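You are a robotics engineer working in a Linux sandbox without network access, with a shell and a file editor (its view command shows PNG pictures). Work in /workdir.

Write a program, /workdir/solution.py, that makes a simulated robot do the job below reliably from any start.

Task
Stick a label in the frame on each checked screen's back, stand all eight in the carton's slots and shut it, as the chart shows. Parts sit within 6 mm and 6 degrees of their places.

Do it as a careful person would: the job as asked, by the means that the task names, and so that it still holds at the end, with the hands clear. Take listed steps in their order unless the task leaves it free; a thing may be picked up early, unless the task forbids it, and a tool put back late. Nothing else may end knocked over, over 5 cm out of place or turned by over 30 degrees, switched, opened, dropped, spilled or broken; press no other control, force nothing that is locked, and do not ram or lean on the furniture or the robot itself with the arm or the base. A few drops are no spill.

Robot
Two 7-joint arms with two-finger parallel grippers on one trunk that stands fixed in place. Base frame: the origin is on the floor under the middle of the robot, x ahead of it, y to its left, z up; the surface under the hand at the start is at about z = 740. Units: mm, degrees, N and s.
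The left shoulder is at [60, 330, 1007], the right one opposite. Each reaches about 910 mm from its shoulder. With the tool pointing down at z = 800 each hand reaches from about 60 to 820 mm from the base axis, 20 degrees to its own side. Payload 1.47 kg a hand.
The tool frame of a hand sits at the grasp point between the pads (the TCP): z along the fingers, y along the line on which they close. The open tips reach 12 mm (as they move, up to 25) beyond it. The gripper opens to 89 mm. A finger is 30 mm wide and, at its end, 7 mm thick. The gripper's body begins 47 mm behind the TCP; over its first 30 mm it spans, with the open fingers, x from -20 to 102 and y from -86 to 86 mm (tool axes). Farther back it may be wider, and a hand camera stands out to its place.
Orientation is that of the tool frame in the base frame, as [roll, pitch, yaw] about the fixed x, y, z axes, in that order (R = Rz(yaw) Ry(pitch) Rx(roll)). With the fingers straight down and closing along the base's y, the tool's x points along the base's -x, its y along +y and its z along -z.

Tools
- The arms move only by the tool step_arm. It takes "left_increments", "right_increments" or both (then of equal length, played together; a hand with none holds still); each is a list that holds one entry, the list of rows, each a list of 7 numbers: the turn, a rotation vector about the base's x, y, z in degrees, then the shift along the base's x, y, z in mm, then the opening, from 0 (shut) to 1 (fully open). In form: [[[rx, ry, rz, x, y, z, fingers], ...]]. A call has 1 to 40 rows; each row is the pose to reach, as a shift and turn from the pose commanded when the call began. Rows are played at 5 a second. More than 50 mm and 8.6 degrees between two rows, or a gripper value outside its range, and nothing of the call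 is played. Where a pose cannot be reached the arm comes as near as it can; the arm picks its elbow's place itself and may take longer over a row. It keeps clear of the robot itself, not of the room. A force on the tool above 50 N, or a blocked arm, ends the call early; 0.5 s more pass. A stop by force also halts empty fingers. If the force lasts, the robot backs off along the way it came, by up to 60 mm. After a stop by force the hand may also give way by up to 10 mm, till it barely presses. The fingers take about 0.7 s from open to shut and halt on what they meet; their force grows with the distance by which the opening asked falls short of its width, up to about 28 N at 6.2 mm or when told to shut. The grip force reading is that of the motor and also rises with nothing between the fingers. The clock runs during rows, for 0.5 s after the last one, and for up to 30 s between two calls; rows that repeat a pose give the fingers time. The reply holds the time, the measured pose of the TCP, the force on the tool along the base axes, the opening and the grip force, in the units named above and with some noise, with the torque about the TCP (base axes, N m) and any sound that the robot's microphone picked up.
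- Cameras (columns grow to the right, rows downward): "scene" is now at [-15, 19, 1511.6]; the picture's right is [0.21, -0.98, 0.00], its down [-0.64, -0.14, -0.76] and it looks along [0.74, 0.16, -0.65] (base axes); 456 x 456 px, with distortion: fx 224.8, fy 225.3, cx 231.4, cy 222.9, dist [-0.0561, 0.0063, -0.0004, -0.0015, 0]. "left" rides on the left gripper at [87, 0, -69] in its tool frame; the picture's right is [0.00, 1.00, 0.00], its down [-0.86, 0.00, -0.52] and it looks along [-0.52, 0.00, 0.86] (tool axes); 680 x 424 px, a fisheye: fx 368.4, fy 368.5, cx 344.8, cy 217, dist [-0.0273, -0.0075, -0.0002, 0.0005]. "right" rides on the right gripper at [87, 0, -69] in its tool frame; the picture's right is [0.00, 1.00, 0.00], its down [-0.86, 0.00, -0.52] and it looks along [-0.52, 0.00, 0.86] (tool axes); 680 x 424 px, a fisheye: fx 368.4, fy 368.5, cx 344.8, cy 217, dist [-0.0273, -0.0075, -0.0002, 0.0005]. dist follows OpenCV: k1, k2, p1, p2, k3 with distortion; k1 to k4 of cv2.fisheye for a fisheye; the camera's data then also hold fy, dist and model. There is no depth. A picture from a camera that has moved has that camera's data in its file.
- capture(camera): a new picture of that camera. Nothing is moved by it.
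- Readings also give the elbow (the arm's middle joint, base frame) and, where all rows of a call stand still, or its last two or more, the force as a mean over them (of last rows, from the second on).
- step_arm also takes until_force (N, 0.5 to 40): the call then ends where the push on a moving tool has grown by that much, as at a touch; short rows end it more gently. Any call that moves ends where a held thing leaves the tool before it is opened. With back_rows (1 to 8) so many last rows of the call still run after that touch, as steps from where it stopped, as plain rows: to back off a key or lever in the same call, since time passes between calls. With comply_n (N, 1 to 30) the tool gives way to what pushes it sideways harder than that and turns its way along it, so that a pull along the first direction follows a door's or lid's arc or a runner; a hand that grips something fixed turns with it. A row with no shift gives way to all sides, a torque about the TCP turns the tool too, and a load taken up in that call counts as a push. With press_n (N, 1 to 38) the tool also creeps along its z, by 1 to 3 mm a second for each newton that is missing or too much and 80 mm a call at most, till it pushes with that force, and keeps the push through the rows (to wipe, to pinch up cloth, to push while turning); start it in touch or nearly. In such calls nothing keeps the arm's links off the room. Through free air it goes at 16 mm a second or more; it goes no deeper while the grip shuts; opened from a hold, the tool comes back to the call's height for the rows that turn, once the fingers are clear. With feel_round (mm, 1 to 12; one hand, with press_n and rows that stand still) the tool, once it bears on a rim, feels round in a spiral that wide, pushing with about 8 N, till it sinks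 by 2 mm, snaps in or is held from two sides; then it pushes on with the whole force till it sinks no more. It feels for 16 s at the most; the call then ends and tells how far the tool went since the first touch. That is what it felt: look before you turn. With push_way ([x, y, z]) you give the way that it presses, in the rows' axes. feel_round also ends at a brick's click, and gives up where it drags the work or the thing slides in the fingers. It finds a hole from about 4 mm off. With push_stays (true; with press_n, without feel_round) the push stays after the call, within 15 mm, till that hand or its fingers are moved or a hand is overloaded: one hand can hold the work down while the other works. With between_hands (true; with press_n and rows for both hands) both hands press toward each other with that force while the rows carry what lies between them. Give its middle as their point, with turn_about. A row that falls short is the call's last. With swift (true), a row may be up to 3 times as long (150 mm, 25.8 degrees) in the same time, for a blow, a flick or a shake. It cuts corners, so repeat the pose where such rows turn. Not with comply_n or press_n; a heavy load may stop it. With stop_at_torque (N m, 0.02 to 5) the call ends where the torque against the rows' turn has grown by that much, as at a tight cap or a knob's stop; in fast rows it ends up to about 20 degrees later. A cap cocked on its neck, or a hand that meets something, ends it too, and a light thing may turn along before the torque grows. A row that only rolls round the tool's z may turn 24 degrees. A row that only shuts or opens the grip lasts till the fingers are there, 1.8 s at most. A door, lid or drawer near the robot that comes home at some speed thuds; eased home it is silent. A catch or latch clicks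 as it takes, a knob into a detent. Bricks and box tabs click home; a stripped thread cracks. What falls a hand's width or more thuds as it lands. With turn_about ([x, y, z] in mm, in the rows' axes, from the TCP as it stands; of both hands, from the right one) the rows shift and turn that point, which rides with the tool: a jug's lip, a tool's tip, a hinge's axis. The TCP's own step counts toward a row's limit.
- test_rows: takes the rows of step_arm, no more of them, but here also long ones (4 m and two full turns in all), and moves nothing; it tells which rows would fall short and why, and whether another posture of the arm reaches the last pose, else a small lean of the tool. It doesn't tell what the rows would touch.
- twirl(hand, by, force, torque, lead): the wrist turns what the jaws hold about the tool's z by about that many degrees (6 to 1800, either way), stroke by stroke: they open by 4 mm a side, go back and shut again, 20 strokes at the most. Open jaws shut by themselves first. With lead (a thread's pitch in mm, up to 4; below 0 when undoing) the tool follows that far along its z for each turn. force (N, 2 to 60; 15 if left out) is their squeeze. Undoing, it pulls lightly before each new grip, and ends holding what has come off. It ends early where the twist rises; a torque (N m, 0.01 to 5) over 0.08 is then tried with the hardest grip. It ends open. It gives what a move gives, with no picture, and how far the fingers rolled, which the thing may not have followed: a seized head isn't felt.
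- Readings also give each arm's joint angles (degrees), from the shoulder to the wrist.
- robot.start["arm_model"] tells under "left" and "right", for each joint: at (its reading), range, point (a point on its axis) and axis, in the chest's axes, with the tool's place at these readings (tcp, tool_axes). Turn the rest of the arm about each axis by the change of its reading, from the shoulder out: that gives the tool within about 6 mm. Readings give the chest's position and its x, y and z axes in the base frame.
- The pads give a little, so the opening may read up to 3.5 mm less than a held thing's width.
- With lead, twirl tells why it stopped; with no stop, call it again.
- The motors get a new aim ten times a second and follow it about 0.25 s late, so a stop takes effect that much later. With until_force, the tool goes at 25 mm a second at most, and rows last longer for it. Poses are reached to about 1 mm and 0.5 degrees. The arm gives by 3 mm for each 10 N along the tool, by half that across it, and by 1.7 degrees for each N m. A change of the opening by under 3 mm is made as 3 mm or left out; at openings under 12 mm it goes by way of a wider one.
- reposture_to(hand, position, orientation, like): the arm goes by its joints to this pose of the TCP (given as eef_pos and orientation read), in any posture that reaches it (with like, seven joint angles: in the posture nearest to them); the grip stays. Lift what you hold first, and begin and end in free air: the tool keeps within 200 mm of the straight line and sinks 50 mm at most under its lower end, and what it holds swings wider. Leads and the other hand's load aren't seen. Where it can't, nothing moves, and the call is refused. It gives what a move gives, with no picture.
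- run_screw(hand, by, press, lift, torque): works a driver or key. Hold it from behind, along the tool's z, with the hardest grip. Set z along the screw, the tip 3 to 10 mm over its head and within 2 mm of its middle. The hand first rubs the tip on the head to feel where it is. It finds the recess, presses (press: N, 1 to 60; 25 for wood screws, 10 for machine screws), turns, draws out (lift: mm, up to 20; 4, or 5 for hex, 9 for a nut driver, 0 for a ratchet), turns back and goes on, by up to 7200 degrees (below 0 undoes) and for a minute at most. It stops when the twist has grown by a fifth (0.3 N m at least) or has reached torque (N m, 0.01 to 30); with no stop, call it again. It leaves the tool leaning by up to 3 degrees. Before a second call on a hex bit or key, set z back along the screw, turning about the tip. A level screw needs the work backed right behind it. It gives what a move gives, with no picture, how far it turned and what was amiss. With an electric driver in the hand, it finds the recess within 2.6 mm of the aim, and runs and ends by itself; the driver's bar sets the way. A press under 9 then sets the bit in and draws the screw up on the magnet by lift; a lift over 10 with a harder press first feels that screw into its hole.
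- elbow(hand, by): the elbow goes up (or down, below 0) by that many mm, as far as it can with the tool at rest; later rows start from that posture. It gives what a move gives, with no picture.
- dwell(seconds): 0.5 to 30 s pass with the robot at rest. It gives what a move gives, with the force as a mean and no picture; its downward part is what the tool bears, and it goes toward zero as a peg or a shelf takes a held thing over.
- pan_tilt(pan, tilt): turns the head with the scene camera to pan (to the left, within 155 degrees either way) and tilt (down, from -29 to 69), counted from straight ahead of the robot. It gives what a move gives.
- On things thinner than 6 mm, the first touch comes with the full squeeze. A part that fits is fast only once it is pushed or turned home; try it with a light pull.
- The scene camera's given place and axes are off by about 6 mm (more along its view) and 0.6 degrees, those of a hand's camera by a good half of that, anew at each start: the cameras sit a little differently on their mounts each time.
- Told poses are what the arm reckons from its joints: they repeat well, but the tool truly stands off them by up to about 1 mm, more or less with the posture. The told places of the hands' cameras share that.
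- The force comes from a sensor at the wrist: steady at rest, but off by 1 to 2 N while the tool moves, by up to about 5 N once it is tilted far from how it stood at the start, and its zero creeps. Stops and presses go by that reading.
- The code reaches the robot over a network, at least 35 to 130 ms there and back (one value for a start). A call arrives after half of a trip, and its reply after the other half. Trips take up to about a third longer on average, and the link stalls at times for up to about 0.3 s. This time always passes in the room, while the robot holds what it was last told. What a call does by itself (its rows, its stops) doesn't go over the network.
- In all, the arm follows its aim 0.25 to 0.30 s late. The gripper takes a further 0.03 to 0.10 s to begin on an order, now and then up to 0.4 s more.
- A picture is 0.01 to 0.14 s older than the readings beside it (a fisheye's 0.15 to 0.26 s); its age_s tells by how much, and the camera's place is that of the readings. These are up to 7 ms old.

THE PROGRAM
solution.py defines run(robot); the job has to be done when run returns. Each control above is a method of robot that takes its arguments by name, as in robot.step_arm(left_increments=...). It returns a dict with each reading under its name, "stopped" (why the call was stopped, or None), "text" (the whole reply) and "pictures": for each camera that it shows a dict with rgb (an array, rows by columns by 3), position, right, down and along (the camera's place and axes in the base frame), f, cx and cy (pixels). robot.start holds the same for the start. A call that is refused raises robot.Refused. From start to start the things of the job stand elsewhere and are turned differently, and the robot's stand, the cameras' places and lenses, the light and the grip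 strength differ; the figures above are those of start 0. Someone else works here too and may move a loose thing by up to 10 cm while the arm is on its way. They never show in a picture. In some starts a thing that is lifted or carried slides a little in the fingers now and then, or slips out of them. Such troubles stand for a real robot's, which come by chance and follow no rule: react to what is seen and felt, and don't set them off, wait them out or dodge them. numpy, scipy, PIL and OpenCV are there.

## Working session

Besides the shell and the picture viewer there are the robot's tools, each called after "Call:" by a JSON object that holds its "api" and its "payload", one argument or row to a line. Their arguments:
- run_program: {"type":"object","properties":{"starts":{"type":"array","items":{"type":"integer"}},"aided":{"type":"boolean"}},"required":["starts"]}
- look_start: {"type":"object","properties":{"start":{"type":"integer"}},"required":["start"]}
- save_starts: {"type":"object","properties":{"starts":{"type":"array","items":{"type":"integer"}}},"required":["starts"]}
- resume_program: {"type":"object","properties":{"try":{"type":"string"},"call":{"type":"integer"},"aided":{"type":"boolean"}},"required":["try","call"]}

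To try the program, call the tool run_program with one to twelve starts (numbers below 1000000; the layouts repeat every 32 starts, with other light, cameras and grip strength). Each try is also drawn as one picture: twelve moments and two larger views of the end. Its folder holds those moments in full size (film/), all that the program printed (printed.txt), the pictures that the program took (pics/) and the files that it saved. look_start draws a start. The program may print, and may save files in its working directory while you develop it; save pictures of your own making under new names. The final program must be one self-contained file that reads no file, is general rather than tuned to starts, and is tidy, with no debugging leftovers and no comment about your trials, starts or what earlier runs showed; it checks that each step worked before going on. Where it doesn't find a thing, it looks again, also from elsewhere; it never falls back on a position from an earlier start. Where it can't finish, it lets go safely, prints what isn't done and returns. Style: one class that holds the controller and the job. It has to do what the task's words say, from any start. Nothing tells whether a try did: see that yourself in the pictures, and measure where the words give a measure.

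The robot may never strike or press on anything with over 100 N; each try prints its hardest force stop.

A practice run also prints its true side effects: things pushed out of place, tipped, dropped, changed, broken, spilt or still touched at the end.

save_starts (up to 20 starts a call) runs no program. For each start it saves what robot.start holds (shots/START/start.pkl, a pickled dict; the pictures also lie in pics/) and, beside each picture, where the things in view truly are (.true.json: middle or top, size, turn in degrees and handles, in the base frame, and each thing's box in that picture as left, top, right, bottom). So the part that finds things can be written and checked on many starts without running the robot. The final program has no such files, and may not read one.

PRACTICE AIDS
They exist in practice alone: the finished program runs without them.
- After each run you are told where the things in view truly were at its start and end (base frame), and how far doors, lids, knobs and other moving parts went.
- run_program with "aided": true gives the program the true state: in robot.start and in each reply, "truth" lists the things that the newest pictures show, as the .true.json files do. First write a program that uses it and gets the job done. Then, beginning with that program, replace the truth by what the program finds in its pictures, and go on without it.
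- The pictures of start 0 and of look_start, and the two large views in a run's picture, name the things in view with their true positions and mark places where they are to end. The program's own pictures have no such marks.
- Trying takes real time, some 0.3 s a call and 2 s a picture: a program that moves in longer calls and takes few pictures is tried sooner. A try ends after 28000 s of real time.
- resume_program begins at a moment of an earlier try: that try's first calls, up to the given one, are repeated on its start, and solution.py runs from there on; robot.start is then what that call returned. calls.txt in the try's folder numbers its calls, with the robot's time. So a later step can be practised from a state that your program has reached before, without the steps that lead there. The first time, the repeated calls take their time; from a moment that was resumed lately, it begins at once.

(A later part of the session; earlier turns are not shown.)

```bash
cd /workdir; ls; ls dev; cat dev/base.py; cat dev/kinb.py; cat dev/clo.py
```

```text
dev
pics
runs
shots
solution.py
start0
base.py
cam.py
clo.py
crop.py
e1.py
e10.py
e11.py
e12.py
e13.py
e14.py
e15.py
e16.py
e17.py
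e2.py
e3.py
e4.py
e5.py
e6.py
e7.py
e8.py
e9.py
k1.py
k2.py
k3.py
k4.py
k5.py
kin.py
kinb.py
mk.sh
p1.py
p2.py
v1.py
view.py
import numpy as np, cv2, pickle, time
from scipy.spatial.transform import Rotation as Rot

DOWN = np.diag([-1.0, 1.0, -1.0])
def rot(axis, deg):
    v = {'x': (1, 0, 0), 'y': (0, 1, 0), 'z': (0, 0, 1)}[axis] if isinstance(axis, str) else axis
    return Rot.from_rotvec(np.radians(deg) * np.array(v, float)).as_matrix()
def V(*a): return np.array(a, float)

class Ctl:
    def __init__(s, robot):
        s.r = robot
        s.last = robot.start
        s.cmd = {}
        s.grip = {}
        s.n = 0
        for h in ('left', 'right'):
            s.sync(h)
            s.grip[h] = 0.0 if s.last[h + '_finger_force'] > 5 else min(1.0, s.last[h + '_width'] / 88.8)
    def pose(s, h):
        return V(*s.last[h + '_eef_pos']), Rot.from_euler('xyz', s.last[h + '_orientation'], degrees=True).as_matrix()
    def sync(s, h):
        s.cmd[h] = s.pose(h)
    def force(s, h): return V(*s.last[h + '_wrist_force'])
    def rows(s, h, way, mm=40, deg=8):
        p0, R0 = s.cmd[h]
        out = []
        p, R, g = p0, R0, s.grip[h]
        for w in way:
            q = p if w[0] is None else V(*w[0])
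            Q = R if w[1] is None else w[1]
            gg = g if len(w) < 3 or w[2] is None else w[2]
            rv = Rot.from_matrix(Q @ R.T).as_rotvec()
            n = max(1, int(np.ceil(max(np.linalg.norm(q - p) / mm, np.degrees(np.linalg.norm(rv)) / deg))))
            for i in range(1, n + 1):
                out.append((p + (q - p) * i / n, Rot.from_rotvec(rv * i / n).as_matrix() @ R, gg))
            p, R, g = q, Q, gg
        return out
    def go(s, left=None, right=None, mm=40, deg=8, hold=0, quiet=False, **kw):
        plan = {h: s.rows(h, w, mm, deg) for h, w in (('left', left), ('right', right)) if w is not None}
        n = max(len(v) for v in plan.values()) + hold
        for h in plan: plan[h] += [plan[h][-1]] * (n - len(plan[h]))
        for k in range(0, n, 40):
            args = {}
            for h, v in plan.items():
                p0, R0 = s.cmd[h]
                args[h + '_increments'] = [[[*map(float, Rot.from_matrix(R @ R0.T).as_rotvec(degrees=True)), *map(float, p - p0), float(g)] for p, R, g in v[k:k + 40]]]
            s.last = s.r.step_arm(**args, **kw)
            for h, v in plan.items():
                e = v[k:k + 40][-1]
                s.cmd[h] = (e[0], e[1]); s.grip[h] = e[2]
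            if s.last['stopped']:
                for h in plan: s.sync(h)
                break
            for h in plan:
                p, R = s.pose(h)
                if np.linalg.norm(p - s.cmd[h][0]) > 12 or np.linalg.norm(Rot.from_matrix(R @ s.cmd[h][1].T).as_rotvec()) > 0.08:
                    s.show(h); raise RuntimeError('fell short')
        if not quiet:
            for h in plan: s.show(h)
        return s.last['stopped']
    def show(s, h):
        L = s.last
        p, R = s.pose(h)
        e = np.degrees(np.linalg.norm(Rot.from_matrix(R @ s.cmd[h][1].T).as_rotvec()))
        print(f"t={L['clock']:.1f} {h} p={L[h+'_eef_pos']} o={L[h+'_orientation']} err={np.round(p-s.cmd[h][0],1)},{e:.1f} F={L[h+'_wrist_force']} T={L[h+'_torque']} w={L[h+'_width']} ff={L[h+'_finger_force']} q={L[h+'_joint angles']} {(L['stopped'] or '')[:60]}")
        extra = [l for l in L['text'].split('\n') if not l.startswith(('left', 'right', 'clock', 'chest', 'head'))]
        extra = [l for l in extra if l != L['stopped']]
        if extra: print('   ', extra)
    def snap(s, cam, name=None):
        r = s.r.capture(camera=cam)
        pic = r['pictures'][cam]
        s.n += 1
        name = name or f'{s.n:02d}_{cam}'
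        d = dict(pic); d['readings'] = {k: v for k, v in s.last.items() if k not in ('pictures',)}
        if 'truth' in r: d['truth'] = r['truth']
        pickle.dump(d, open(f'snap_{name}.pkl', 'wb'))
        return pic
    def truth(s, name):
        T = s.r.capture(camera='scene').get('truth')
        T = T['things'] if isinstance(T, dict) else T
        return [(t['centre'], t.get('yaw'), t.get('tilt')) for t in T if name in t['name']]
def frame(z, x):
    z = V(*z) / np.linalg.norm(z); x = V(*x) - z * (V(*x) @ z); x /= np.linalg.norm(x)
    return np.c_[x, np.cross(z, x), z]
def sd(a): return np.sin(np.radians(a))
def cd(a): return np.cos(np.radians(a))
def things(c):
    T = c.r.capture(camera='scene').get('truth')
    return T['things'] if isinstance(T, dict) else T
def angles(c):
    out = {}
    for t in things(c):
        if 'carton' in t['name']:
            out[t['name'][22:]] = {k: v for k, v in t.items() if k not in ('name', 'box')}
    return out
def heard(c): return [l for l in c.last['text'].split('\n') if not l.startswith(('left', 'right', 'clock', 'chest', 'head'))]
def rod(a, t):
    K = np.array([[0, -a[2], a[1]], [a[2], 0, -a[0]], [-a[1], a[0], 0]]); return np.eye(3) + np.sin(t) * K + (1 - np.cos(t)) * K @ K
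def fk(M, h, q):
    m = M[h]; R = np.eye(3); t = np.zeros(3); P = []; A = []; C = V(0, 0, 1007)
    for i in range(7):
        a = np.array(m['axis'][i]); a /= np.linalg.norm(a); p = np.array(m['point'][i])
        P.append(R @ p + t + C); A.append(R @ a)
        Q = rod(a, np.radians(q[i] - m['at'][i])); t = t + R @ (p - Q @ p); R = R @ Q
    return R @ np.array(m['tcp']) + t + C, R @ np.array(m['tool_axes']).T, np.array(P), np.array(A)
def ik7(M, h, p, R, q, it=60):
    q = np.array(q, float)
    for _ in range(it):
        x, Q, P, A = fk(M, h, q)
        e = np.r_[p - x, 200 * Rot.from_matrix(R @ Q.T).as_rotvec()]
        if np.linalg.norm(e) < .05: break
        J = np.r_[np.cross(A, x - P).T, 200 * A.T][:, :6]
        dq = J.T @ np.linalg.solve(J @ J.T + 25 * np.eye(6), e)
        dq *= min(1, .3 / np.abs(dq).max())
        q[:6] += np.degrees(dq)
    return q, np.linalg.norm(e)
def repost(c, h, p, R, like):
    t = c.last['clock']
    try:
        c.last = c.r.reposture_to(hand=h, position=[float(a) for a in p], orientation=[float(a) for a in Rot.from_matrix(R).as_euler('xyz', degrees=True)], like=[float(a) for a in like])
    except c.r.Refused as e:
        print('REFUSED', e); return False
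    c.sync(h)
    print('repost', h, np.round(like), '->', np.round(c.last[h + '_joint angles']), f"{c.last['clock'] - t:.1f}s", np.round(c.pose(h)[0] - p, 1), heard(c))
    return True
def RB(b): return frame((cd(b), 0, -sd(b)), (0, 1, 0))
RL = rot('z', 90) @ DOWN
RL2 = frame((0, -1, 0), (1, 0, 0))
def aim(az, pitch, x):
    return frame((cd(az) * cd(pitch), sd(az) * cd(pitch), -sd(pitch)), x)
def tipat(p, R, g=0): return (p - 22.8 * R[:, 2], R, g)
class X(Ctl):
    def q(s, h): return [round(a) for a in s.last[h + '_joint angles']]
    def mv(s, **k):
        r = s.go(quiet=True, **k)
        if r or heard(s): print('!!', r, heard(s))
        return r
    def rep(s, h, p, R, like):
        s.last = s.r.reposture_to(hand=h, position=[float(a) for a in p], orientation=[float(a) for a in Rot.from_matrix(R).as_euler('xyz', degrees=True)], like=[float(a) for a in like])
        s.cmd[h] = s.pose(h)
        if heard(s): print('!!', heard(s))
    def note(s, tag, cam='right'):
        s.snap(cam, tag)
        T = pickle.load(open(f'snap_{tag}.pkl', 'rb'))['truth']; T = T['things'] if isinstance(T, dict) else T
        print(tag, {t['name'][22:27]: t.get('now', t['centre']) for t in T if 'carton' in t['name']}, 'L', s.last.get('left_mean force'), 'R', s.last.get('right_mean force'))
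```

```bash
cd /workdir; cat dev/p2.py; cat dev/e14.py; cat dev/e16.py; cat dev/cam.py
```

```text
SHOULDER = V(60, 330, 1007)
def reach(p, R):
    v = p - SHOULDER; a = v @ R[:, 2]
    return np.hypot(a - 247, np.linalg.norm(v - a * R[:, 2]) - 76)
def run(robot):
    c = Ctl(robot)
    T = robot.start['truth']; T = T['things'] if isinstance(T, dict) else T
    lab = [t['centre'] for t in T if 'label' in t['name']]; scr = [t['centre'] for t in T if 'checked' in t['name']]
    px, py = lab[0][0] - 77, scr[0][1] - 280
    print('pad', px, py)
    d = 8; depth = 10
    F = V(430, -60, 930)
    def near(name, X):
        T = c.last.get('truth') or []; T = T['things'] if isinstance(T, dict) else T
        L = [t for t in T if name in t['name']]
        if not L: return None
        t = min(L, key=lambda t: np.linalg.norm(V(*t['centre']) - X))
        return (np.round(V(*t['centre']) - X).astype(int).tolist(), t.get('yaw'), t.get('tilt'))
    def q(h): return [round(a) for a in c.last[h + '_joint angles']]
    def go(**k):
        r = c.go(quiet=True, **k)
        if r or heard(c): print('!!', r, heard(c))
    def rep(h, p, R, like):
        c.last = c.r.reposture_to(hand=h, position=[float(a) for a in p], orientation=[float(a) for a in Rot.from_matrix(R).as_euler('xyz', degrees=True)], like=[float(a) for a in like])
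        c.cmd[h] = c.pose(h)
        if heard(c): print('!!', heard(c))
    def snap(h, n): c.snap(h, n); c.last['truth'] = pickle.load(open(f'snap_{n}.pkl', 'rb')).get('truth')
    go(left=[(None, None, 0.45)], right=[(None, None, 0.45)], hold=2)
    snap('left', 'calL'); snap('right', 'calR')
    go(left=[(None, None, 0.18)], right=[(None, None, 24 / 88.8)])
    rep('left', V(px + 60, py + 280, 1000), RL, [10, 10, -10, 120, 0, 60, -95])
    go(left=[((px + 130, py + 5, 960), RL)], hold=1); snap('left', 'carton')
    go(left=[((px + 60, py + 280, 960), RL)])
    zoff = 0
    for i in range(8):
        X = V(px + 146 + 52.5 - 15 * i, py, 818.5)
        def hold(o, Rs, a):
            R = Rs @ rot('y', a)
            return (o + depth * Rs[:, 2] - 22.8 * R[:, 2], R)
        al = next((a for a in range(0, 35, 5) if reach(*hold(X + V(0, 0, 90), RL, a)) < 630), 35)
        S = V(px - 5 + 30 * i, py + 280, 820.5)
        N = V(px + 57, py - 402 + 32 * i, 815.3)
        go(left=[(*hold(S + V(-40, -10, 70), RL, 0), 0.18)], hold=1); snap('left', f'rack{i}')
        rep('right', N + V(0, 0, 130), RB(45), [95, -45, -80, 150, -130, 40, 20])
        qr = q('right')
        go(right=[(N + V(-13, 0, 60), RB(45), 24 / 88.8)], left=[hold(S + V(0, 0, 40), RL, al)], hold=1); snap('right', f'lab{i}')
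        go(right=[(N + V(-13, 0, 18.5), None)], left=[hold(S, RL, al)], mm=10, hold=1)
        go(right=[(N + V(-2.5, 0, 18.5), None), (N + V(1.3, 0, 38.7), None)], left=[(None, None, 0)], mm=4, hold=1)
        qq = q('right'), q('left')
        go(right=[(None, None, 0)], hold=1)
        w = c.last['left_width'], c.last['right_width']
        go(right=[(N + V(0, 0, 130), None)], left=[hold(S + V(0, 0, 100), RL, al)], mm=15)
        rep('right', F + V(-10, 0, 105), RB(45), [130, -45, -70, 140, -90, 65, 10])
        O = F + V(0, 27.5, -1.5)
        go(left=[hold(O + V(20, 190, 20), rot('z', 45) @ RL, al), hold(O + V(0, 50, 0), RL2, al), hold(O, RL2, al)])
        def pose(b, w, th, dx=0, dz=0):
            R = RB(b)
            E = F + V(20 - 40 * cd(th) + dx, 0, 40 * sd(th) + dz + zoff)
            return (E + (d - 23.2) * R[:, 2] + w / 2 * R[:, 1], R, w / 88.8)
        go(right=[pose(45, 0, 45, 0, 25)], hold=1)
        snap('right', f'frame{i}'); snap('left', f'held{i}')
        print(i, 'al', al, 'w', w, qr, qq, q('left'), q('right'), 'screen', near('checked', F + V(0, -10, -1.5)), 'label', near('label', F + V(5.9, 0, 39.4)))
        go(right=[pose(45, 0, 45, 0, 0.3)], mm=6, hold=1)
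        go(right=[(None, None, 14 / 88.8)], hold=1)
        go(right=[pose(45, 14, 30), pose(45, 14, 24), pose(45, 14, 17), pose(60, 14, 16), pose(70, 14, 14.5), pose(80, 14, 14, -.5), pose(90, 14, 13, -1.0), pose(90, 14, 12, -1.0, -1.5)], mm=3, deg=5, hold=2)
        f = c.last['right_mean force']
        go(right=[pose(90, 14, 12, -1.0, 15), (F + V(0, -35, 70), RB(90), 24 / 88.8)], mm=15, hold=1)
        snap('right', f'done{i}')
        print('  press', f, 'label', near('label', F), 'screen', near('checked', F + V(0, -10, -1.5)), q('right'))
        go(right=[((F[0], -200, 1020), None)])
        go(left=[hold(V(F[0] + 30, (py + 60) / 2 + 30, 960), RL, al), hold(V(min(X[0], px + 120), py, 930), RL, al), hold(X + V(0, 0, 90), RL, al)], hold=1)
        snap('left', f'over{i}')
        print('  over', near('checked', X + V(0, 0, 90 - 37.5)), q('left'))
        up = (12 if i == 0 else 5) + 15 * sd(al)
        go(left=[hold(X + V(0, 0, up), RL, al)], mm=8, hold=2)
        f = c.last['left_mean force']
        go(left=[(None, None, 9 / 88.8)], hold=2)
        f2 = c.last['left_mean force']
        go(left=[hold(X + V(0, 0, 40), RL, al), hold(V(min(X[0] - 20, px + 130), py, 930), RL, 0)], mm=15, hold=1)
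        snap('left', f'in{i}')
        print('  in', f, f2, near('checked', X - V(0, 0, 37.5)), 't', c.last['clock'])
        go(left=[((px + 60, py + 280, 960), RL)])
    c.snap('scene', 'end')
def run(robot):
    c = X(robot)
    C = V(606, 150, 824)
    c.mv(left=[(None, None, 0)], right=[(None, None, 0)])
    def flap(side, y, z):
        R = frame((0.35, -side * 0.4, -0.85), (-1, 0, 0))
        return tipat(C + V(-40, side * (87 + y), z), R)
    def arc(side):
        return [flap(side, 52, 12), flap(side, 30, 14), flap(side, 15, 22)] + [flap(side, -33 * cd(a) + 6.3, 33 * sd(a) + 4) for a in (90, 75, 60, 45, 30, 15, 5)]
    c.mv(left=[flap(1, 52, 120)], right=[((480, -30, 1000), DOWN), flap(-1, 52, 120)])
    c.mv(left=[flap(1, 52, 12)], right=[flap(-1, 52, 12)], mm=25)
    c.mv(left=arc(1), right=arc(-1), mm=8, hold=2); c.note('fold')
    print(c.q('left'), c.q('right'))
    c.mv(left=[flap(1, 0, 70), flap(1, 90, 110)], right=[flap(-1, 0, 70), (C + V(-130, -90, 110), RB(45))], hold=1); c.note('folded')
    H = C + V(68, 0, 1)
    def lid(a, r=90, y=62):
        t = np.clip((a - 30) / 130, 0, 1)
        R = aim(-90 + 20 * t, 50 - 35 * t, (0, 0, 1))
        return tipat(H + V(-r * cd(a), y, r * sd(a)), R)
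    p, R, _ = lid(165, 85, 130)
    c.mv(left=[(V(C[0], C[1] + 220, 960), rot('z', 90) @ DOWN), (p + V(0, 0, 70), R), (p, R)]); print(c.q('left'))
    c.mv(left=[lid(165, 85)], mm=20, hold=2); c.note('behind'); print(c.q('left'))
    for a in (120, 90, 60, 45, 30, 20):
        c.mv(left=[lid(x) for x in np.arange(a + 30 if a > 50 else a + 10, a - 1, -5.)], hold=2); c.note(f'lid{a}')
    print(c.q('left'))
    c.mv(left=[lid(x) for x in (30, 45, 60, 75, 90)], hold=2); c.note('back')
def run(robot):
    c = X(robot); c.grip = {'left': 0, 'right': 0}
    robot.pan_tilt(pan=0, tilt=-29); robot.capture(camera='scene'); c.snap('left', 'l')
    C = V(606, 150, 824); H = C + V(68, 0, 1)
    RLid = aim(-90, 50, (0, 0, 1))
    def lid(a): return tipat(H + V(-100, 62, 2.5 + 100 * np.tan(np.radians(a)) + 11 * cd(50) + 6.3 * sd(a)), RLid)
    def edge(x, z): return tipat(V(C[0] - 67.5 + x, C[1] - 45, z) - 6.3 * RB(45)[:, 1], RB(45))
    c.mv(left=[lid(11)], right=[edge(-30, 870), edge(-25, 833)], hold=2); c.note('a')
    for x in (-6, -3, 0, 2, 4, 6, 8):
        c.mv(right=[edge(x, 833)], mm=4, hold=3); c.note(f'x{x}')
    c.mv(right=[edge(-20, 833)], mm=4, hold=3); c.note('off')
import numpy as np, cv2, pickle, glob
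from PIL import Image, ImageDraw
def load(run,name):
    return pickle.load(open(glob.glob(f'/workdir/runs/{run}*/snap_{name}.pkl')[0],'rb'))
def axes(p): return np.array([p['right'],p['down'],p['along']])
def project(p,X):
    c=(np.asarray(X,float)-p['position'])@axes(p).T
    k=p['dist']
    if p['model']=='fisheye':
        r=np.hypot(c[...,0],c[...,1])+1e-9; t=np.arctan2(r,c[...,2])
        d=t*(1+k[0]*t**2+k[1]*t**4+k[2]*t**6+k[3]*t**8)/r
        return np.stack([p['cx']+p['f']*c[...,0]*d,p['cy']+p['fy']*c[...,1]*d],-1)
    x=c[...,0]/c[...,2];y=c[...,1]/c[...,2];r2=x*x+y*y
    d=1+k[0]*r2+k[1]*r2**2+k[4]*r2**3
    return np.stack([p['cx']+p['f']*(x*d+2*k[2]*x*y+k[3]*(r2+2*x*x)),p['cy']+p['fy']*(y*d+k[2]*(r2+2*y*y)+2*k[3]*x*y)],-1)
def ray(p,uv):
    K=np.array([[p['f'],0,p['cx']],[0,p['fy'],p['cy']],[0,0,1]])
    uv=np.array(uv,float).reshape(-1,1,2)
    n=(cv2.fisheye.undistortPoints(uv,K,np.array(p['dist'])) if p['model']=='fisheye' else cv2.undistortPoints(uv,K,np.array(p['dist']))).reshape(-1,2)
    d=np.c_[n,np.ones(len(n))]@axes(p)
    return (d/np.linalg.norm(d,axis=1,keepdims=True)).squeeze()
def tri(obs):
    A=np.zeros((3,3));b=np.zeros(3)
    for p,uv in obs:
        d=ray(p,uv);M=np.eye(3)-np.outer(d,d);A+=M;b+=M@p['position']
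    X=np.linalg.solve(A,b)
    return X,[float(np.linalg.norm(project(p,X)-uv).round(1)) for p,uv in obs]
def onplane(p,uv,ax,val):
    d=ray(p,uv);return p['position']+d*(val-p['position'][ax])/d[ax]
def ortho(p,o,u,v,ur,vr,s):
    U,W=np.meshgrid(np.arange(ur[0],ur[1],1/s),np.arange(vr[0],vr[1],1/s))
    X=np.array(o,float)+U[...,None]*np.array(u,float)+W[...,None]*np.array(v,float)
    m=project(p,X).astype('float32')
    return cv2.remap(p['rgb'],m[...,0],m[...,1],cv2.INTER_CUBIC)
def grid(im,ur,vr,s,step=10,gamma=0.7):
    im=Image.fromarray((255*(im/255.)**gamma).astype('uint8'));d=ImageDraw.Draw(im,'RGBA')
    for a in range(int(np.ceil(ur[0]/step))*step,int(ur[1]),step):
        d.line([((a-ur[0])*s,0),((a-ur[0])*s,im.height)],fill=(0,255,0,60));d.text(((a-ur[0])*s+1,0),str(a),fill=(255,255,0))
    for a in range(int(np.ceil(vr[0]/step))*step,int(vr[1]),step):
        d.line([(0,(a-vr[0])*s),(im.width,(a-vr[0])*s)],fill=(0,255,0,60));d.text((0,(a-vr[0])*s+1),str(a),fill=(255,255,0))
    return im
def stack(ims,out,cols=1):
    ims=[Image.fromarray(i) if isinstance(i,np.ndarray) else i for i in ims]
    w=max(i.width for i in ims);h=max(i.height for i in ims)
    if cols==1:
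        W=Image.new('RGB',(w,sum(i.height for i in ims)));y=0
        for m in ims: W.paste(m,(0,y));y+=m.height
    else:
        W=Image.new('RGB',(w*cols,h*((len(ims)+cols-1)//cols)))
        for i,m in enumerate(ims): W.paste(m,((i%cols)*w,(i//cols)*h))
    W.save(f'/workdir/pics/{out}.png')
```

```bash
cd /workdir; cat dev/e17.py; ls runs; ls runs/021_start12 | head -30; cat runs/021_start12/log.txt | head -80
```

```text
def run(robot):
    c = X(robot)
    T0 = robot.start['truth']; T0 = T0['things'] if isinstance(T0, dict) else T0
    lab = [t['centre'] for t in T0 if 'label' in t['name']]; scr = [t['centre'] for t in T0 if 'checked' in t['name']]
    px, py = lab[0][0] - 77, scr[0][1] - 280
    out = open('log.txt', 'w'); prev = {}
    def log(tag):
        T = c.last['truth']; T = T['things'] if isinstance(T, dict) else T
        for h, name in (('left', 'checked'), ('right', 'label')):
            p, R = c.pose(h)
            L = [t for t in T if name in t['name']]
            if not L: continue
            t = min(L, key=lambda t: np.linalg.norm(V(*t['centre']) - p - 40 * R[:, 2]))
            rel = (V(*t['centre']) - p) @ R; ext = t['foot_top_z'][1] - t['foot_top_z'][0]
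            st = np.r_[rel, ext, t['yaw'] if h == 'right' else 0]
            line = f"{c.last['clock']:.0f} {tag} {h} rel {np.round(rel).astype(int).tolist()} ext {ext} yaw {t['yaw']} w {c.last[h + '_width']}"
            out.write(line + '\n')
            if tag != 'grip' and h in prev and c.last[h + '_width'] < 4 and np.abs(st - prev[h]).max() > 2.1: print(line)
            prev[h] = st
    def mv(tag, **k):
        r = c.go(quiet=True, **k)
        if r or heard(c): print('!!', tag, c.last['clock'], [h[:60] for h in heard(c)], c.last['left_eef_pos'], c.last['right_eef_pos'], c.last['left_width'], c.last['right_width'])
        log(tag); return r
    c.mv(left=[(None, None, .18)], right=[(None, None, 24 / 88.8)])
    c.rep('left', V(px + 60, py + 280, 1000), RL, [10, 10, -10, 120, 0, 60, -95])
    N = V(px + 57, py - 178, 815.3)
    c.rep('right', N + V(0, 0, 130), RB(45), [95, -45, -80, 150, -130, 40, 20])
    for i in range(3):
        S = V(px - 5 + 30 * i, py + 280, 833.3); N = V(px + 57, py - 178 - 32 * i, 815.3)
        prev.clear()
        c.mv(left=[(S + V(0, 0, 40), RL, .18)], right=[(N + V(-13, 0, 60), RB(45), 24 / 88.8)])
        c.mv(right=[(N + V(-13, 0, 18.5), None)], left=[(S, RL)], mm=10, hold=1)
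        c.mv(right=[(N + V(-2.5, 0, 18.5), None), (N + V(1.3, 0, 38.7), None)], left=[(None, None, 0)], mm=4, hold=1)
        mv('grip', right=[(None, None, 0)], hold=1)
        mv('lift', right=[(N + V(0, 0, 130), None)], left=[(S + V(0, 0, 100), RL)], mm=15)
        for k in range(4):
            s = 1 - k % 2
            mv(f'carry{k}', right=[(N + V(0, 0, 130 + 80 * s), None)], left=[(S + V(0, -150 * s, 110), RL)])
        c.last = robot.dwell(seconds=4); log('still')
        mv('down', left=[(S + V(0, 0, 30), RL)], right=[(N + V(1.3, 0, 45), None)], mm=15, until_force=5)
        c.mv(left=[(None, None, .18)], right=[(None, None, .5)], hold=2)
        c.mv(left=[(S + V(0, 0, 60), RL)], right=[(N + V(-20, 0, 80), None)])
002_start1
003_start0
004_start0
005_start0
006_start0
007_start0
008_start0
009_start0
010_start0
011_start0
012_start0
013_start0
014_start0
014_start12
015_start12
016_start0
017_start12
017_start13
018_start0
019_start0
020_start0
021_start1
021_start12
021_start2
021_start3
021_start4
021_start5
calls.txt
film
film.png
log.txt
pics
printed.txt
solution.py
16 grip left rel [-1, 0, 51] ext 75.0 yaw -7.0 w 2.9
16 grip right rel [0, 0, 35] ext 28.0 yaw -90.0 w 0.4
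18 lift left rel [0, 0, 51] ext 75.0 yaw -175.0 w 2.9
18 lift right rel [0, 0, 35] ext 29.0 yaw -90.0 w 0.4
19 carry0 left rel [-1, 0, 51] ext 75.0 yaw 73.0 w 2.9
19 carry0 right rel [0, 0, 35] ext 29.0 yaw -91.0 w 0.4
22 carry1 left rel [-1, 1, 51] ext 75.0 yaw 71.0 w 2.9
22 carry1 right rel [0, -1, 35] ext 29.0 yaw -91.0 w 0.4
24 carry2 left rel [-1, 0, 51] ext 75.0 yaw 73.0 w 2.9
24 carry2 right rel [0, 0, 35] ext 29.0 yaw -91.0 w 0.4
26 carry3 left rel [-1, 0, 50] ext 75.0 yaw 75.0 w 2.9
26 carry3 right rel [0, 0, 35] ext 29.0 yaw -91.0 w 0.4
31 still left rel [-1, 0, 50] ext 75.0 yaw 86.0 w 2.9
31 still right rel [1, 0, 35] ext 29.0 yaw -91.0 w 0.4
35 down left rel [-1, 1, 57] ext 75.0 yaw 110.0 w 2.9
35 down right rel [0, 0, 35] ext 29.0 yaw -91.0 w 0.4
46 grip left rel [0, 0, 50] ext 75.0 yaw 0.0 w 2.9
46 grip right rel [0, 0, 35] ext 29.0 yaw -91.0 w 0.4
48 lift left rel [0, 0, 50] ext 75.0 yaw -3.0 w 2.9
48 lift right rel [0, 0, 35] ext 29.0 yaw -89.0 w 0.4
49 carry0 left rel [0, 0, 50] ext 75.0 yaw 6.0 w 2.9
49 carry0 right rel [0, 0, 36] ext 28.0 yaw -89.0 w 0.4
51 carry1 left rel [0, 0, 50] ext 74.0 yaw -14.0 w 2.9
51 carry1 right rel [0, 0, 35] ext 28.0 yaw -90.0 w 0.4
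52 carry2 left rel [0, 0, 50] ext 75.0 yaw 13.0 w 2.9
52 carry2 right rel [0, 0, 35] ext 28.0 yaw -90.0 w 0.4
54 carry3 left rel [0, 0, 50] ext 75.0 yaw 4.0 w 2.9
54 carry3 right rel [0, 0, 36] ext 29.0 yaw -89.0 w 0.4
59 still left rel [0, 0, 50] ext 75.0 yaw -165.0 w 2.9
59 still right rel [0, -1, 35] ext 29.0 yaw -89.0 w 0.4
63 down left rel [0, 0, 50] ext 75.0 yaw -173.0 w 2.9
63 down right rel [0, 0, 35] ext 28.0 yaw -89.0 w 0.4
73 grip left rel [-1, 0, 50] ext 75.0 yaw 0.0 w 2.9
73 grip right rel [0, 0, 36] ext 28.0 yaw -92.0 w 1.1
76 lift left rel [-1, 0, 50] ext 75.0 yaw -1.0 w 2.9
76 lift right rel [0, 0, 36] ext 29.0 yaw -91.0 w 0.8
78 carry0 left rel [-1, 0, 50] ext 75.0 yaw 10.0 w 2.9
78 carry0 right rel [0, 0, 36] ext 29.0 yaw -89.0 w 0.8
80 carry1 left rel [-1, 0, 50] ext 75.0 yaw 7.0 w 2.9
80 carry1 right rel [0, 0, 37] ext 29.0 yaw -92.0 w 0.8
82 carry2 left rel [-1, 0, 50] ext 75.0 yaw -35.0 w 2.9
82 carry2 right rel [0, 0, 36] ext 30.0 yaw -93.0 w 0.8
85 carry3 left rel [-1, 0, 50] ext 75.0 yaw 22.0 w 2.9
85 carry3 right rel [0, -1, 37] ext 29.0 yaw -93.0 w 0.4
89 still left rel [-1, 0, 50] ext 75.0 yaw -170.0 w 2.9
89 still right rel [0, -1, 37] ext 30.0 yaw -93.0 w 0.4
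94 down left rel [-1, 0, 50] ext 75.0 yaw -174.0 w 2.9
94 down right rel [0, 0, 37] ext 29.0 yaw -93.0 w 0.4
```

View /workdir/start0/pics/000_scene.png

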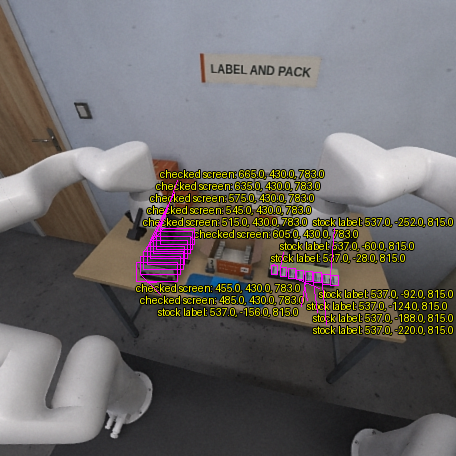

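```bash
cd /workdir; for s in 1 2 3 4 5; do echo "== $s"; grep left runs/021_start$s/log.txt | awk '{printf "%s:%s%s%s/%s ", $2,$5,$6,$7,$9} /down/{print ""}'; grep right runs/021_start$s/log.txt | awk '{printf "%s%s%s/%s/%s ", $5,$6,$7,$9,$11} /down/{print ""}'; done; cat runs/021_start12/printed.txt | head -20
```

```text
== 1
grip:[-1,0,51]/75.0 lift:[0,0,116]/75.0 carry0:[-149,0,160]/75.0 carry1:[1,0,160]/75.0 carry2:[-149,-1,161]/75.0 carry3:[0,0,160]/75.0 still:[0,0,160]/75.0 down:[1,0,80]/75.0 
grip:[0,0,50]/75.0 lift:[0,0,50]/75.0 carry0:[0,0,50]/75.0 carry1:[0,0,50]/75.0 carry2:[0,0,50]/75.0 carry3:[0,0,50]/75.0 still:[0,0,50]/75.0 down:[0,0,51]/75.0 
grip:[0,0,51]/75.0 lift:[0,0,50]/74.0 carry0:[0,0,50]/75.0 carry1:[0,0,51]/75.0 carry2:[0,0,50]/75.0 carry3:[0,0,51]/75.0 still:[0,0,50]/74.0 down:[0,0,50]/75.0 
[0,0,35]/29.0/-90.0 [1,0,36]/29.0/-89.0 [0,0,35]/29.0/-89.0 [0,0,35]/29.0/-89.0 [1,-1,35]/29.0/-89.0 [0,0,35]/29.0/-89.0 [0,0,35]/29.0/-89.0 [1,0,35]/29.0/-89.0 
[-1,0,38]/28.0/-90.0 [0,0,38]/29.0/-90.0 [0,0,38]/28.0/-90.0 [0,0,37]/29.0/-90.0 [0,0,38]/29.0/-90.0 [0,0,38]/28.0/-90.0 [0,0,38]/29.0/-90.0 [0,0,37]/29.0/-90.0 
[0,2,39]/27.0/-90.0 [0,0,39]/29.0/-90.0 [0,0,40]/29.0/-90.0 [0,0,40]/29.0/-90.0 [0,1,39]/29.0/-90.0 [-1,0,39]/29.0/-90.0 [-1,0,39]/29.0/-90.0 [0,0,39]/28.0/-90.0 
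== 2
grip:[-1,0,50]/75.0 lift:[-1,1,50]/75.0 carry0:[-1,0,51]/75.0 carry1:[-1,0,50]/74.0 carry2:[-1,0,50]/76.0 carry3:[0,0,50]/76.0 still:[-1,1,50]/76.0 down:[-1,0,51]/75.0 
grip:[0,0,50]/75.0 lift:[0,0,50]/75.0 carry0:[0,0,50]/75.0 carry1:[-1,0,50]/75.0 carry2:[0,0,50]/75.0 carry3:[0,0,50]/76.0 still:[0,0,50]/76.0 down:[0,0,50]/75.0 
grip:[-1,0,51]/75.0 lift:[-1,0,51]/75.0 carry0:[-1,0,50]/75.0 carry1:[-1,-1,50]/74.0 carry2:[-1,0,50]/75.0 carry3:[-1,0,50]/74.0 still:[-1,0,50]/74.0 down:[-1,0,50]/75.0 
[1,0,35]/29.0/-90.0 [1,0,36]/29.0/-90.0 [1,0,36]/29.0/-89.0 [1,0,36]/29.0/-89.0 [1,0,36]/29.0/-88.0 [1,0,35]/30.0/-89.0 [1,0,35]/29.0/-89.0 [1,-1,35]/29.0/-89.0 
[1,1,38]/26.0/-90.0 [1,1,38]/29.0/-90.0 [1,0,38]/29.0/-90.0 [1,0,38]/29.0/-90.0 [0,0,38]/28.0/-90.0 [1,0,38]/28.0/-90.0 [1,0,38]/28.0/-90.0 [1,0,38]/28.0/-90.0 
[0,0,35]/29.0/-90.0 [0,-1,35]/29.0/-90.0 [0,0,34]/29.0/-90.0 [0,0,35]/29.0/-91.0 [1,0,35]/29.0/-91.0 [0,0,36]/29.0/-90.0 [0,0,36]/29.0/-90.0 [0,0,34]/29.0/-90.0 
== 3
grip:[0,0,50]/75.0 lift:[0,0,51]/74.0 carry0:[1,0,50]/75.0 carry1:[0,0,50]/75.0 carry2:[0,0,50]/74.0 carry3:[0,0,50]/75.0 still:[0,0,50]/75.0 down:[0,1,50]/75.0 
grip:[0,0,50]/75.0 lift:[0,0,50]/74.0 carry0:[1,0,50]/75.0 carry1:[0,0,50]/75.0 carry2:[0,0,50]/75.0 carry3:[0,0,50]/75.0 still:[0,0,49]/75.0 down:[0,0,50]/75.0 
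grip:[0,0,50]/75.0 lift:[0,0,50]/75.0 carry0:[0,1,50]/75.0 carry1:[0,0,50]/75.0 carry2:[0,1,50]/75.0 carry3:[0,0,49]/75.0 still:[0,0,49]/75.0 down:[0,0,50]/74.0 
[0,0,35]/29.0/-89.0 [1,0,36]/29.0/-89.0 [1,0,36]/29.0/-89.0 [1,0,36]/29.0/-89.0 [1,0,36]/29.0/-89.0 [1,0,35]/29.0/-89.0 [1,0,36]/29.0/-89.0 [1,0,36]/29.0/-89.0 
[2,1,37]/28.0/-85.0 [2,0,37]/31.0/-85.0 [2,0,37]/30.0/-85.0 [2,0,37]/31.0/-85.0 [3,0,37]/30.0/-85.0 [2,0,37]/30.0/-85.0 [2,0,37]/30.0/-85.0 [2,0,36]/30.0/-85.0 
[0,1,37]/27.0/-89.0 [1,0,38]/29.0/-89.0 [0,1,38]/29.0/-89.0 [0,0,38]/29.0/-89.0 [0,1,38]/29.0/-89.0 [0,0,38]/29.0/-89.0 [0,0,38]/29.0/-89.0 [0,0,38]/28.0/-89.0 
== 4
grip:[0,0,50]/75.0 lift:[0,0,50]/74.0 carry0:[-1,0,50]/76.0 carry1:[-1,0,50]/75.0 carry2:[0,0,50]/75.0 carry3:[-1,-1,50]/76.0 still:[0,0,50]/75.0 down:[0,0,50]/75.0 
grip:[0,0,50]/75.0 lift:[0,0,50]/75.0 carry0:[0,0,49]/75.0 carry1:[0,0,50]/74.0 carry2:[-1,0,50]/75.0 carry3:[0,0,50]/75.0 still:[0,0,50]/75.0 down:[-1,0,50]/74.0 
grip:[0,0,50]/75.0 lift:[0,0,50]/75.0 carry0:[0,0,50]/75.0 carry1:[0,0,50]/75.0 carry2:[0,0,50]/75.0 carry3:[0,0,50]/74.0 still:[0,0,50]/74.0 down:[0,0,50]/74.0 
[1,0,34]/29.0/-89.0 [1,1,34]/29.0/-89.0 [1,0,35]/29.0/-89.0 [1,0,35]/29.0/-90.0 [1,0,34]/29.0/-89.0 [1,0,34]/29.0/-89.0 [1,1,35]/30.0/-89.0 [1,0,34]/29.0/-89.0 
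[1,0,37]/28.0/-90.0 [1,0,37]/29.0/-90.0 [0,0,36]/29.0/-90.0 [1,0,37]/28.0/-90.0 [1,0,37]/28.0/-90.0 [0,0,37]/29.0/-90.0 [0,0,37]/29.0/-90.0 [0,1,37]/29.0/-90.0 
[0,0,35]/29.0/-91.0 [0,1,35]/29.0/-91.0 [0,0,35]/29.0/-91.0 [0,0,35]/29.0/-91.0 [0,0,35]/30.0/-91.0 [-1,0,35]/29.0/-91.0 [0,0,35]/29.0/-91.0 [0,-1,34]/29.0/-91.0 
== 5
grip:[-1,0,51]/75.0 lift:[-1,0,51]/75.0 carry0:[0,0,51]/75.0 carry1:[-1,0,51]/74.0 carry2:[-1,0,51]/74.0 carry3:[-1,0,51]/76.0 still:[-1,0,51]/76.0 down:[-1,0,51]/76.0 
grip:[0,-1,51]/75.0 lift:[0,0,50]/75.0 carry0:[0,0,51]/76.0 carry1:[0,0,50]/75.0 carry2:[0,0,51]/75.0 carry3:[0,0,50]/75.0 still:[0,0,51]/75.0 down:[0,0,51]/75.0 
grip:[0,-1,51]/75.0 lift:[0,0,51]/75.0 carry0:[0,0,51]/75.0 carry1:[0,0,51]/75.0 carry2:[0,0,51]/75.0 carry3:[0,0,51]/75.0 still:[0,0,51]/75.0 down:[0,0,51]/74.0 
[0,0,36]/29.0/-91.0 [-1,0,35]/29.0/-91.0 [-1,0,35]/28.0/-90.0 [-1,0,35]/29.0/-90.0 [0,0,35]/29.0/-90.0 [-1,1,35]/29.0/-90.0 [-1,0,35]/28.0/-90.0 [-1,0,35]/28.0/-90.0 
[0,0,34]/29.0/-92.0 [-1,0,35]/29.0/-91.0 [0,0,34]/29.0/-92.0 [0,0,35]/29.0/-91.0 [0,0,34]/29.0/-91.0 [0,0,34]/29.0/-92.0 [-1,0,34]/30.0/-92.0 [0,0,35]/29.0/-92.0 
[0,0,37]/29.0/-90.0 [0,0,37]/29.0/-90.0 [-1,0,37]/28.0/-90.0 [-1,0,37]/29.0/-89.0 [0,0,37]/28.0/-89.0 [0,-1,37]/29.0/-89.0 [0,-1,37]/29.0/-89.0 [0,0,37]/29.0/-90.0 
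!! lift 17.8 ['stopped in row 6 (right hand): the held thing left the tool;'] [355.3, 379.8, 912.9] [417.3, -77.7, 926.2] 2.9 0.4
35 down left rel [-1, 1, 57] ext 75.0 yaw 110.0 w 2.9
80 carry1 right rel [0, 0, 37] ext 29.0 yaw -92.0 w 0.8
```

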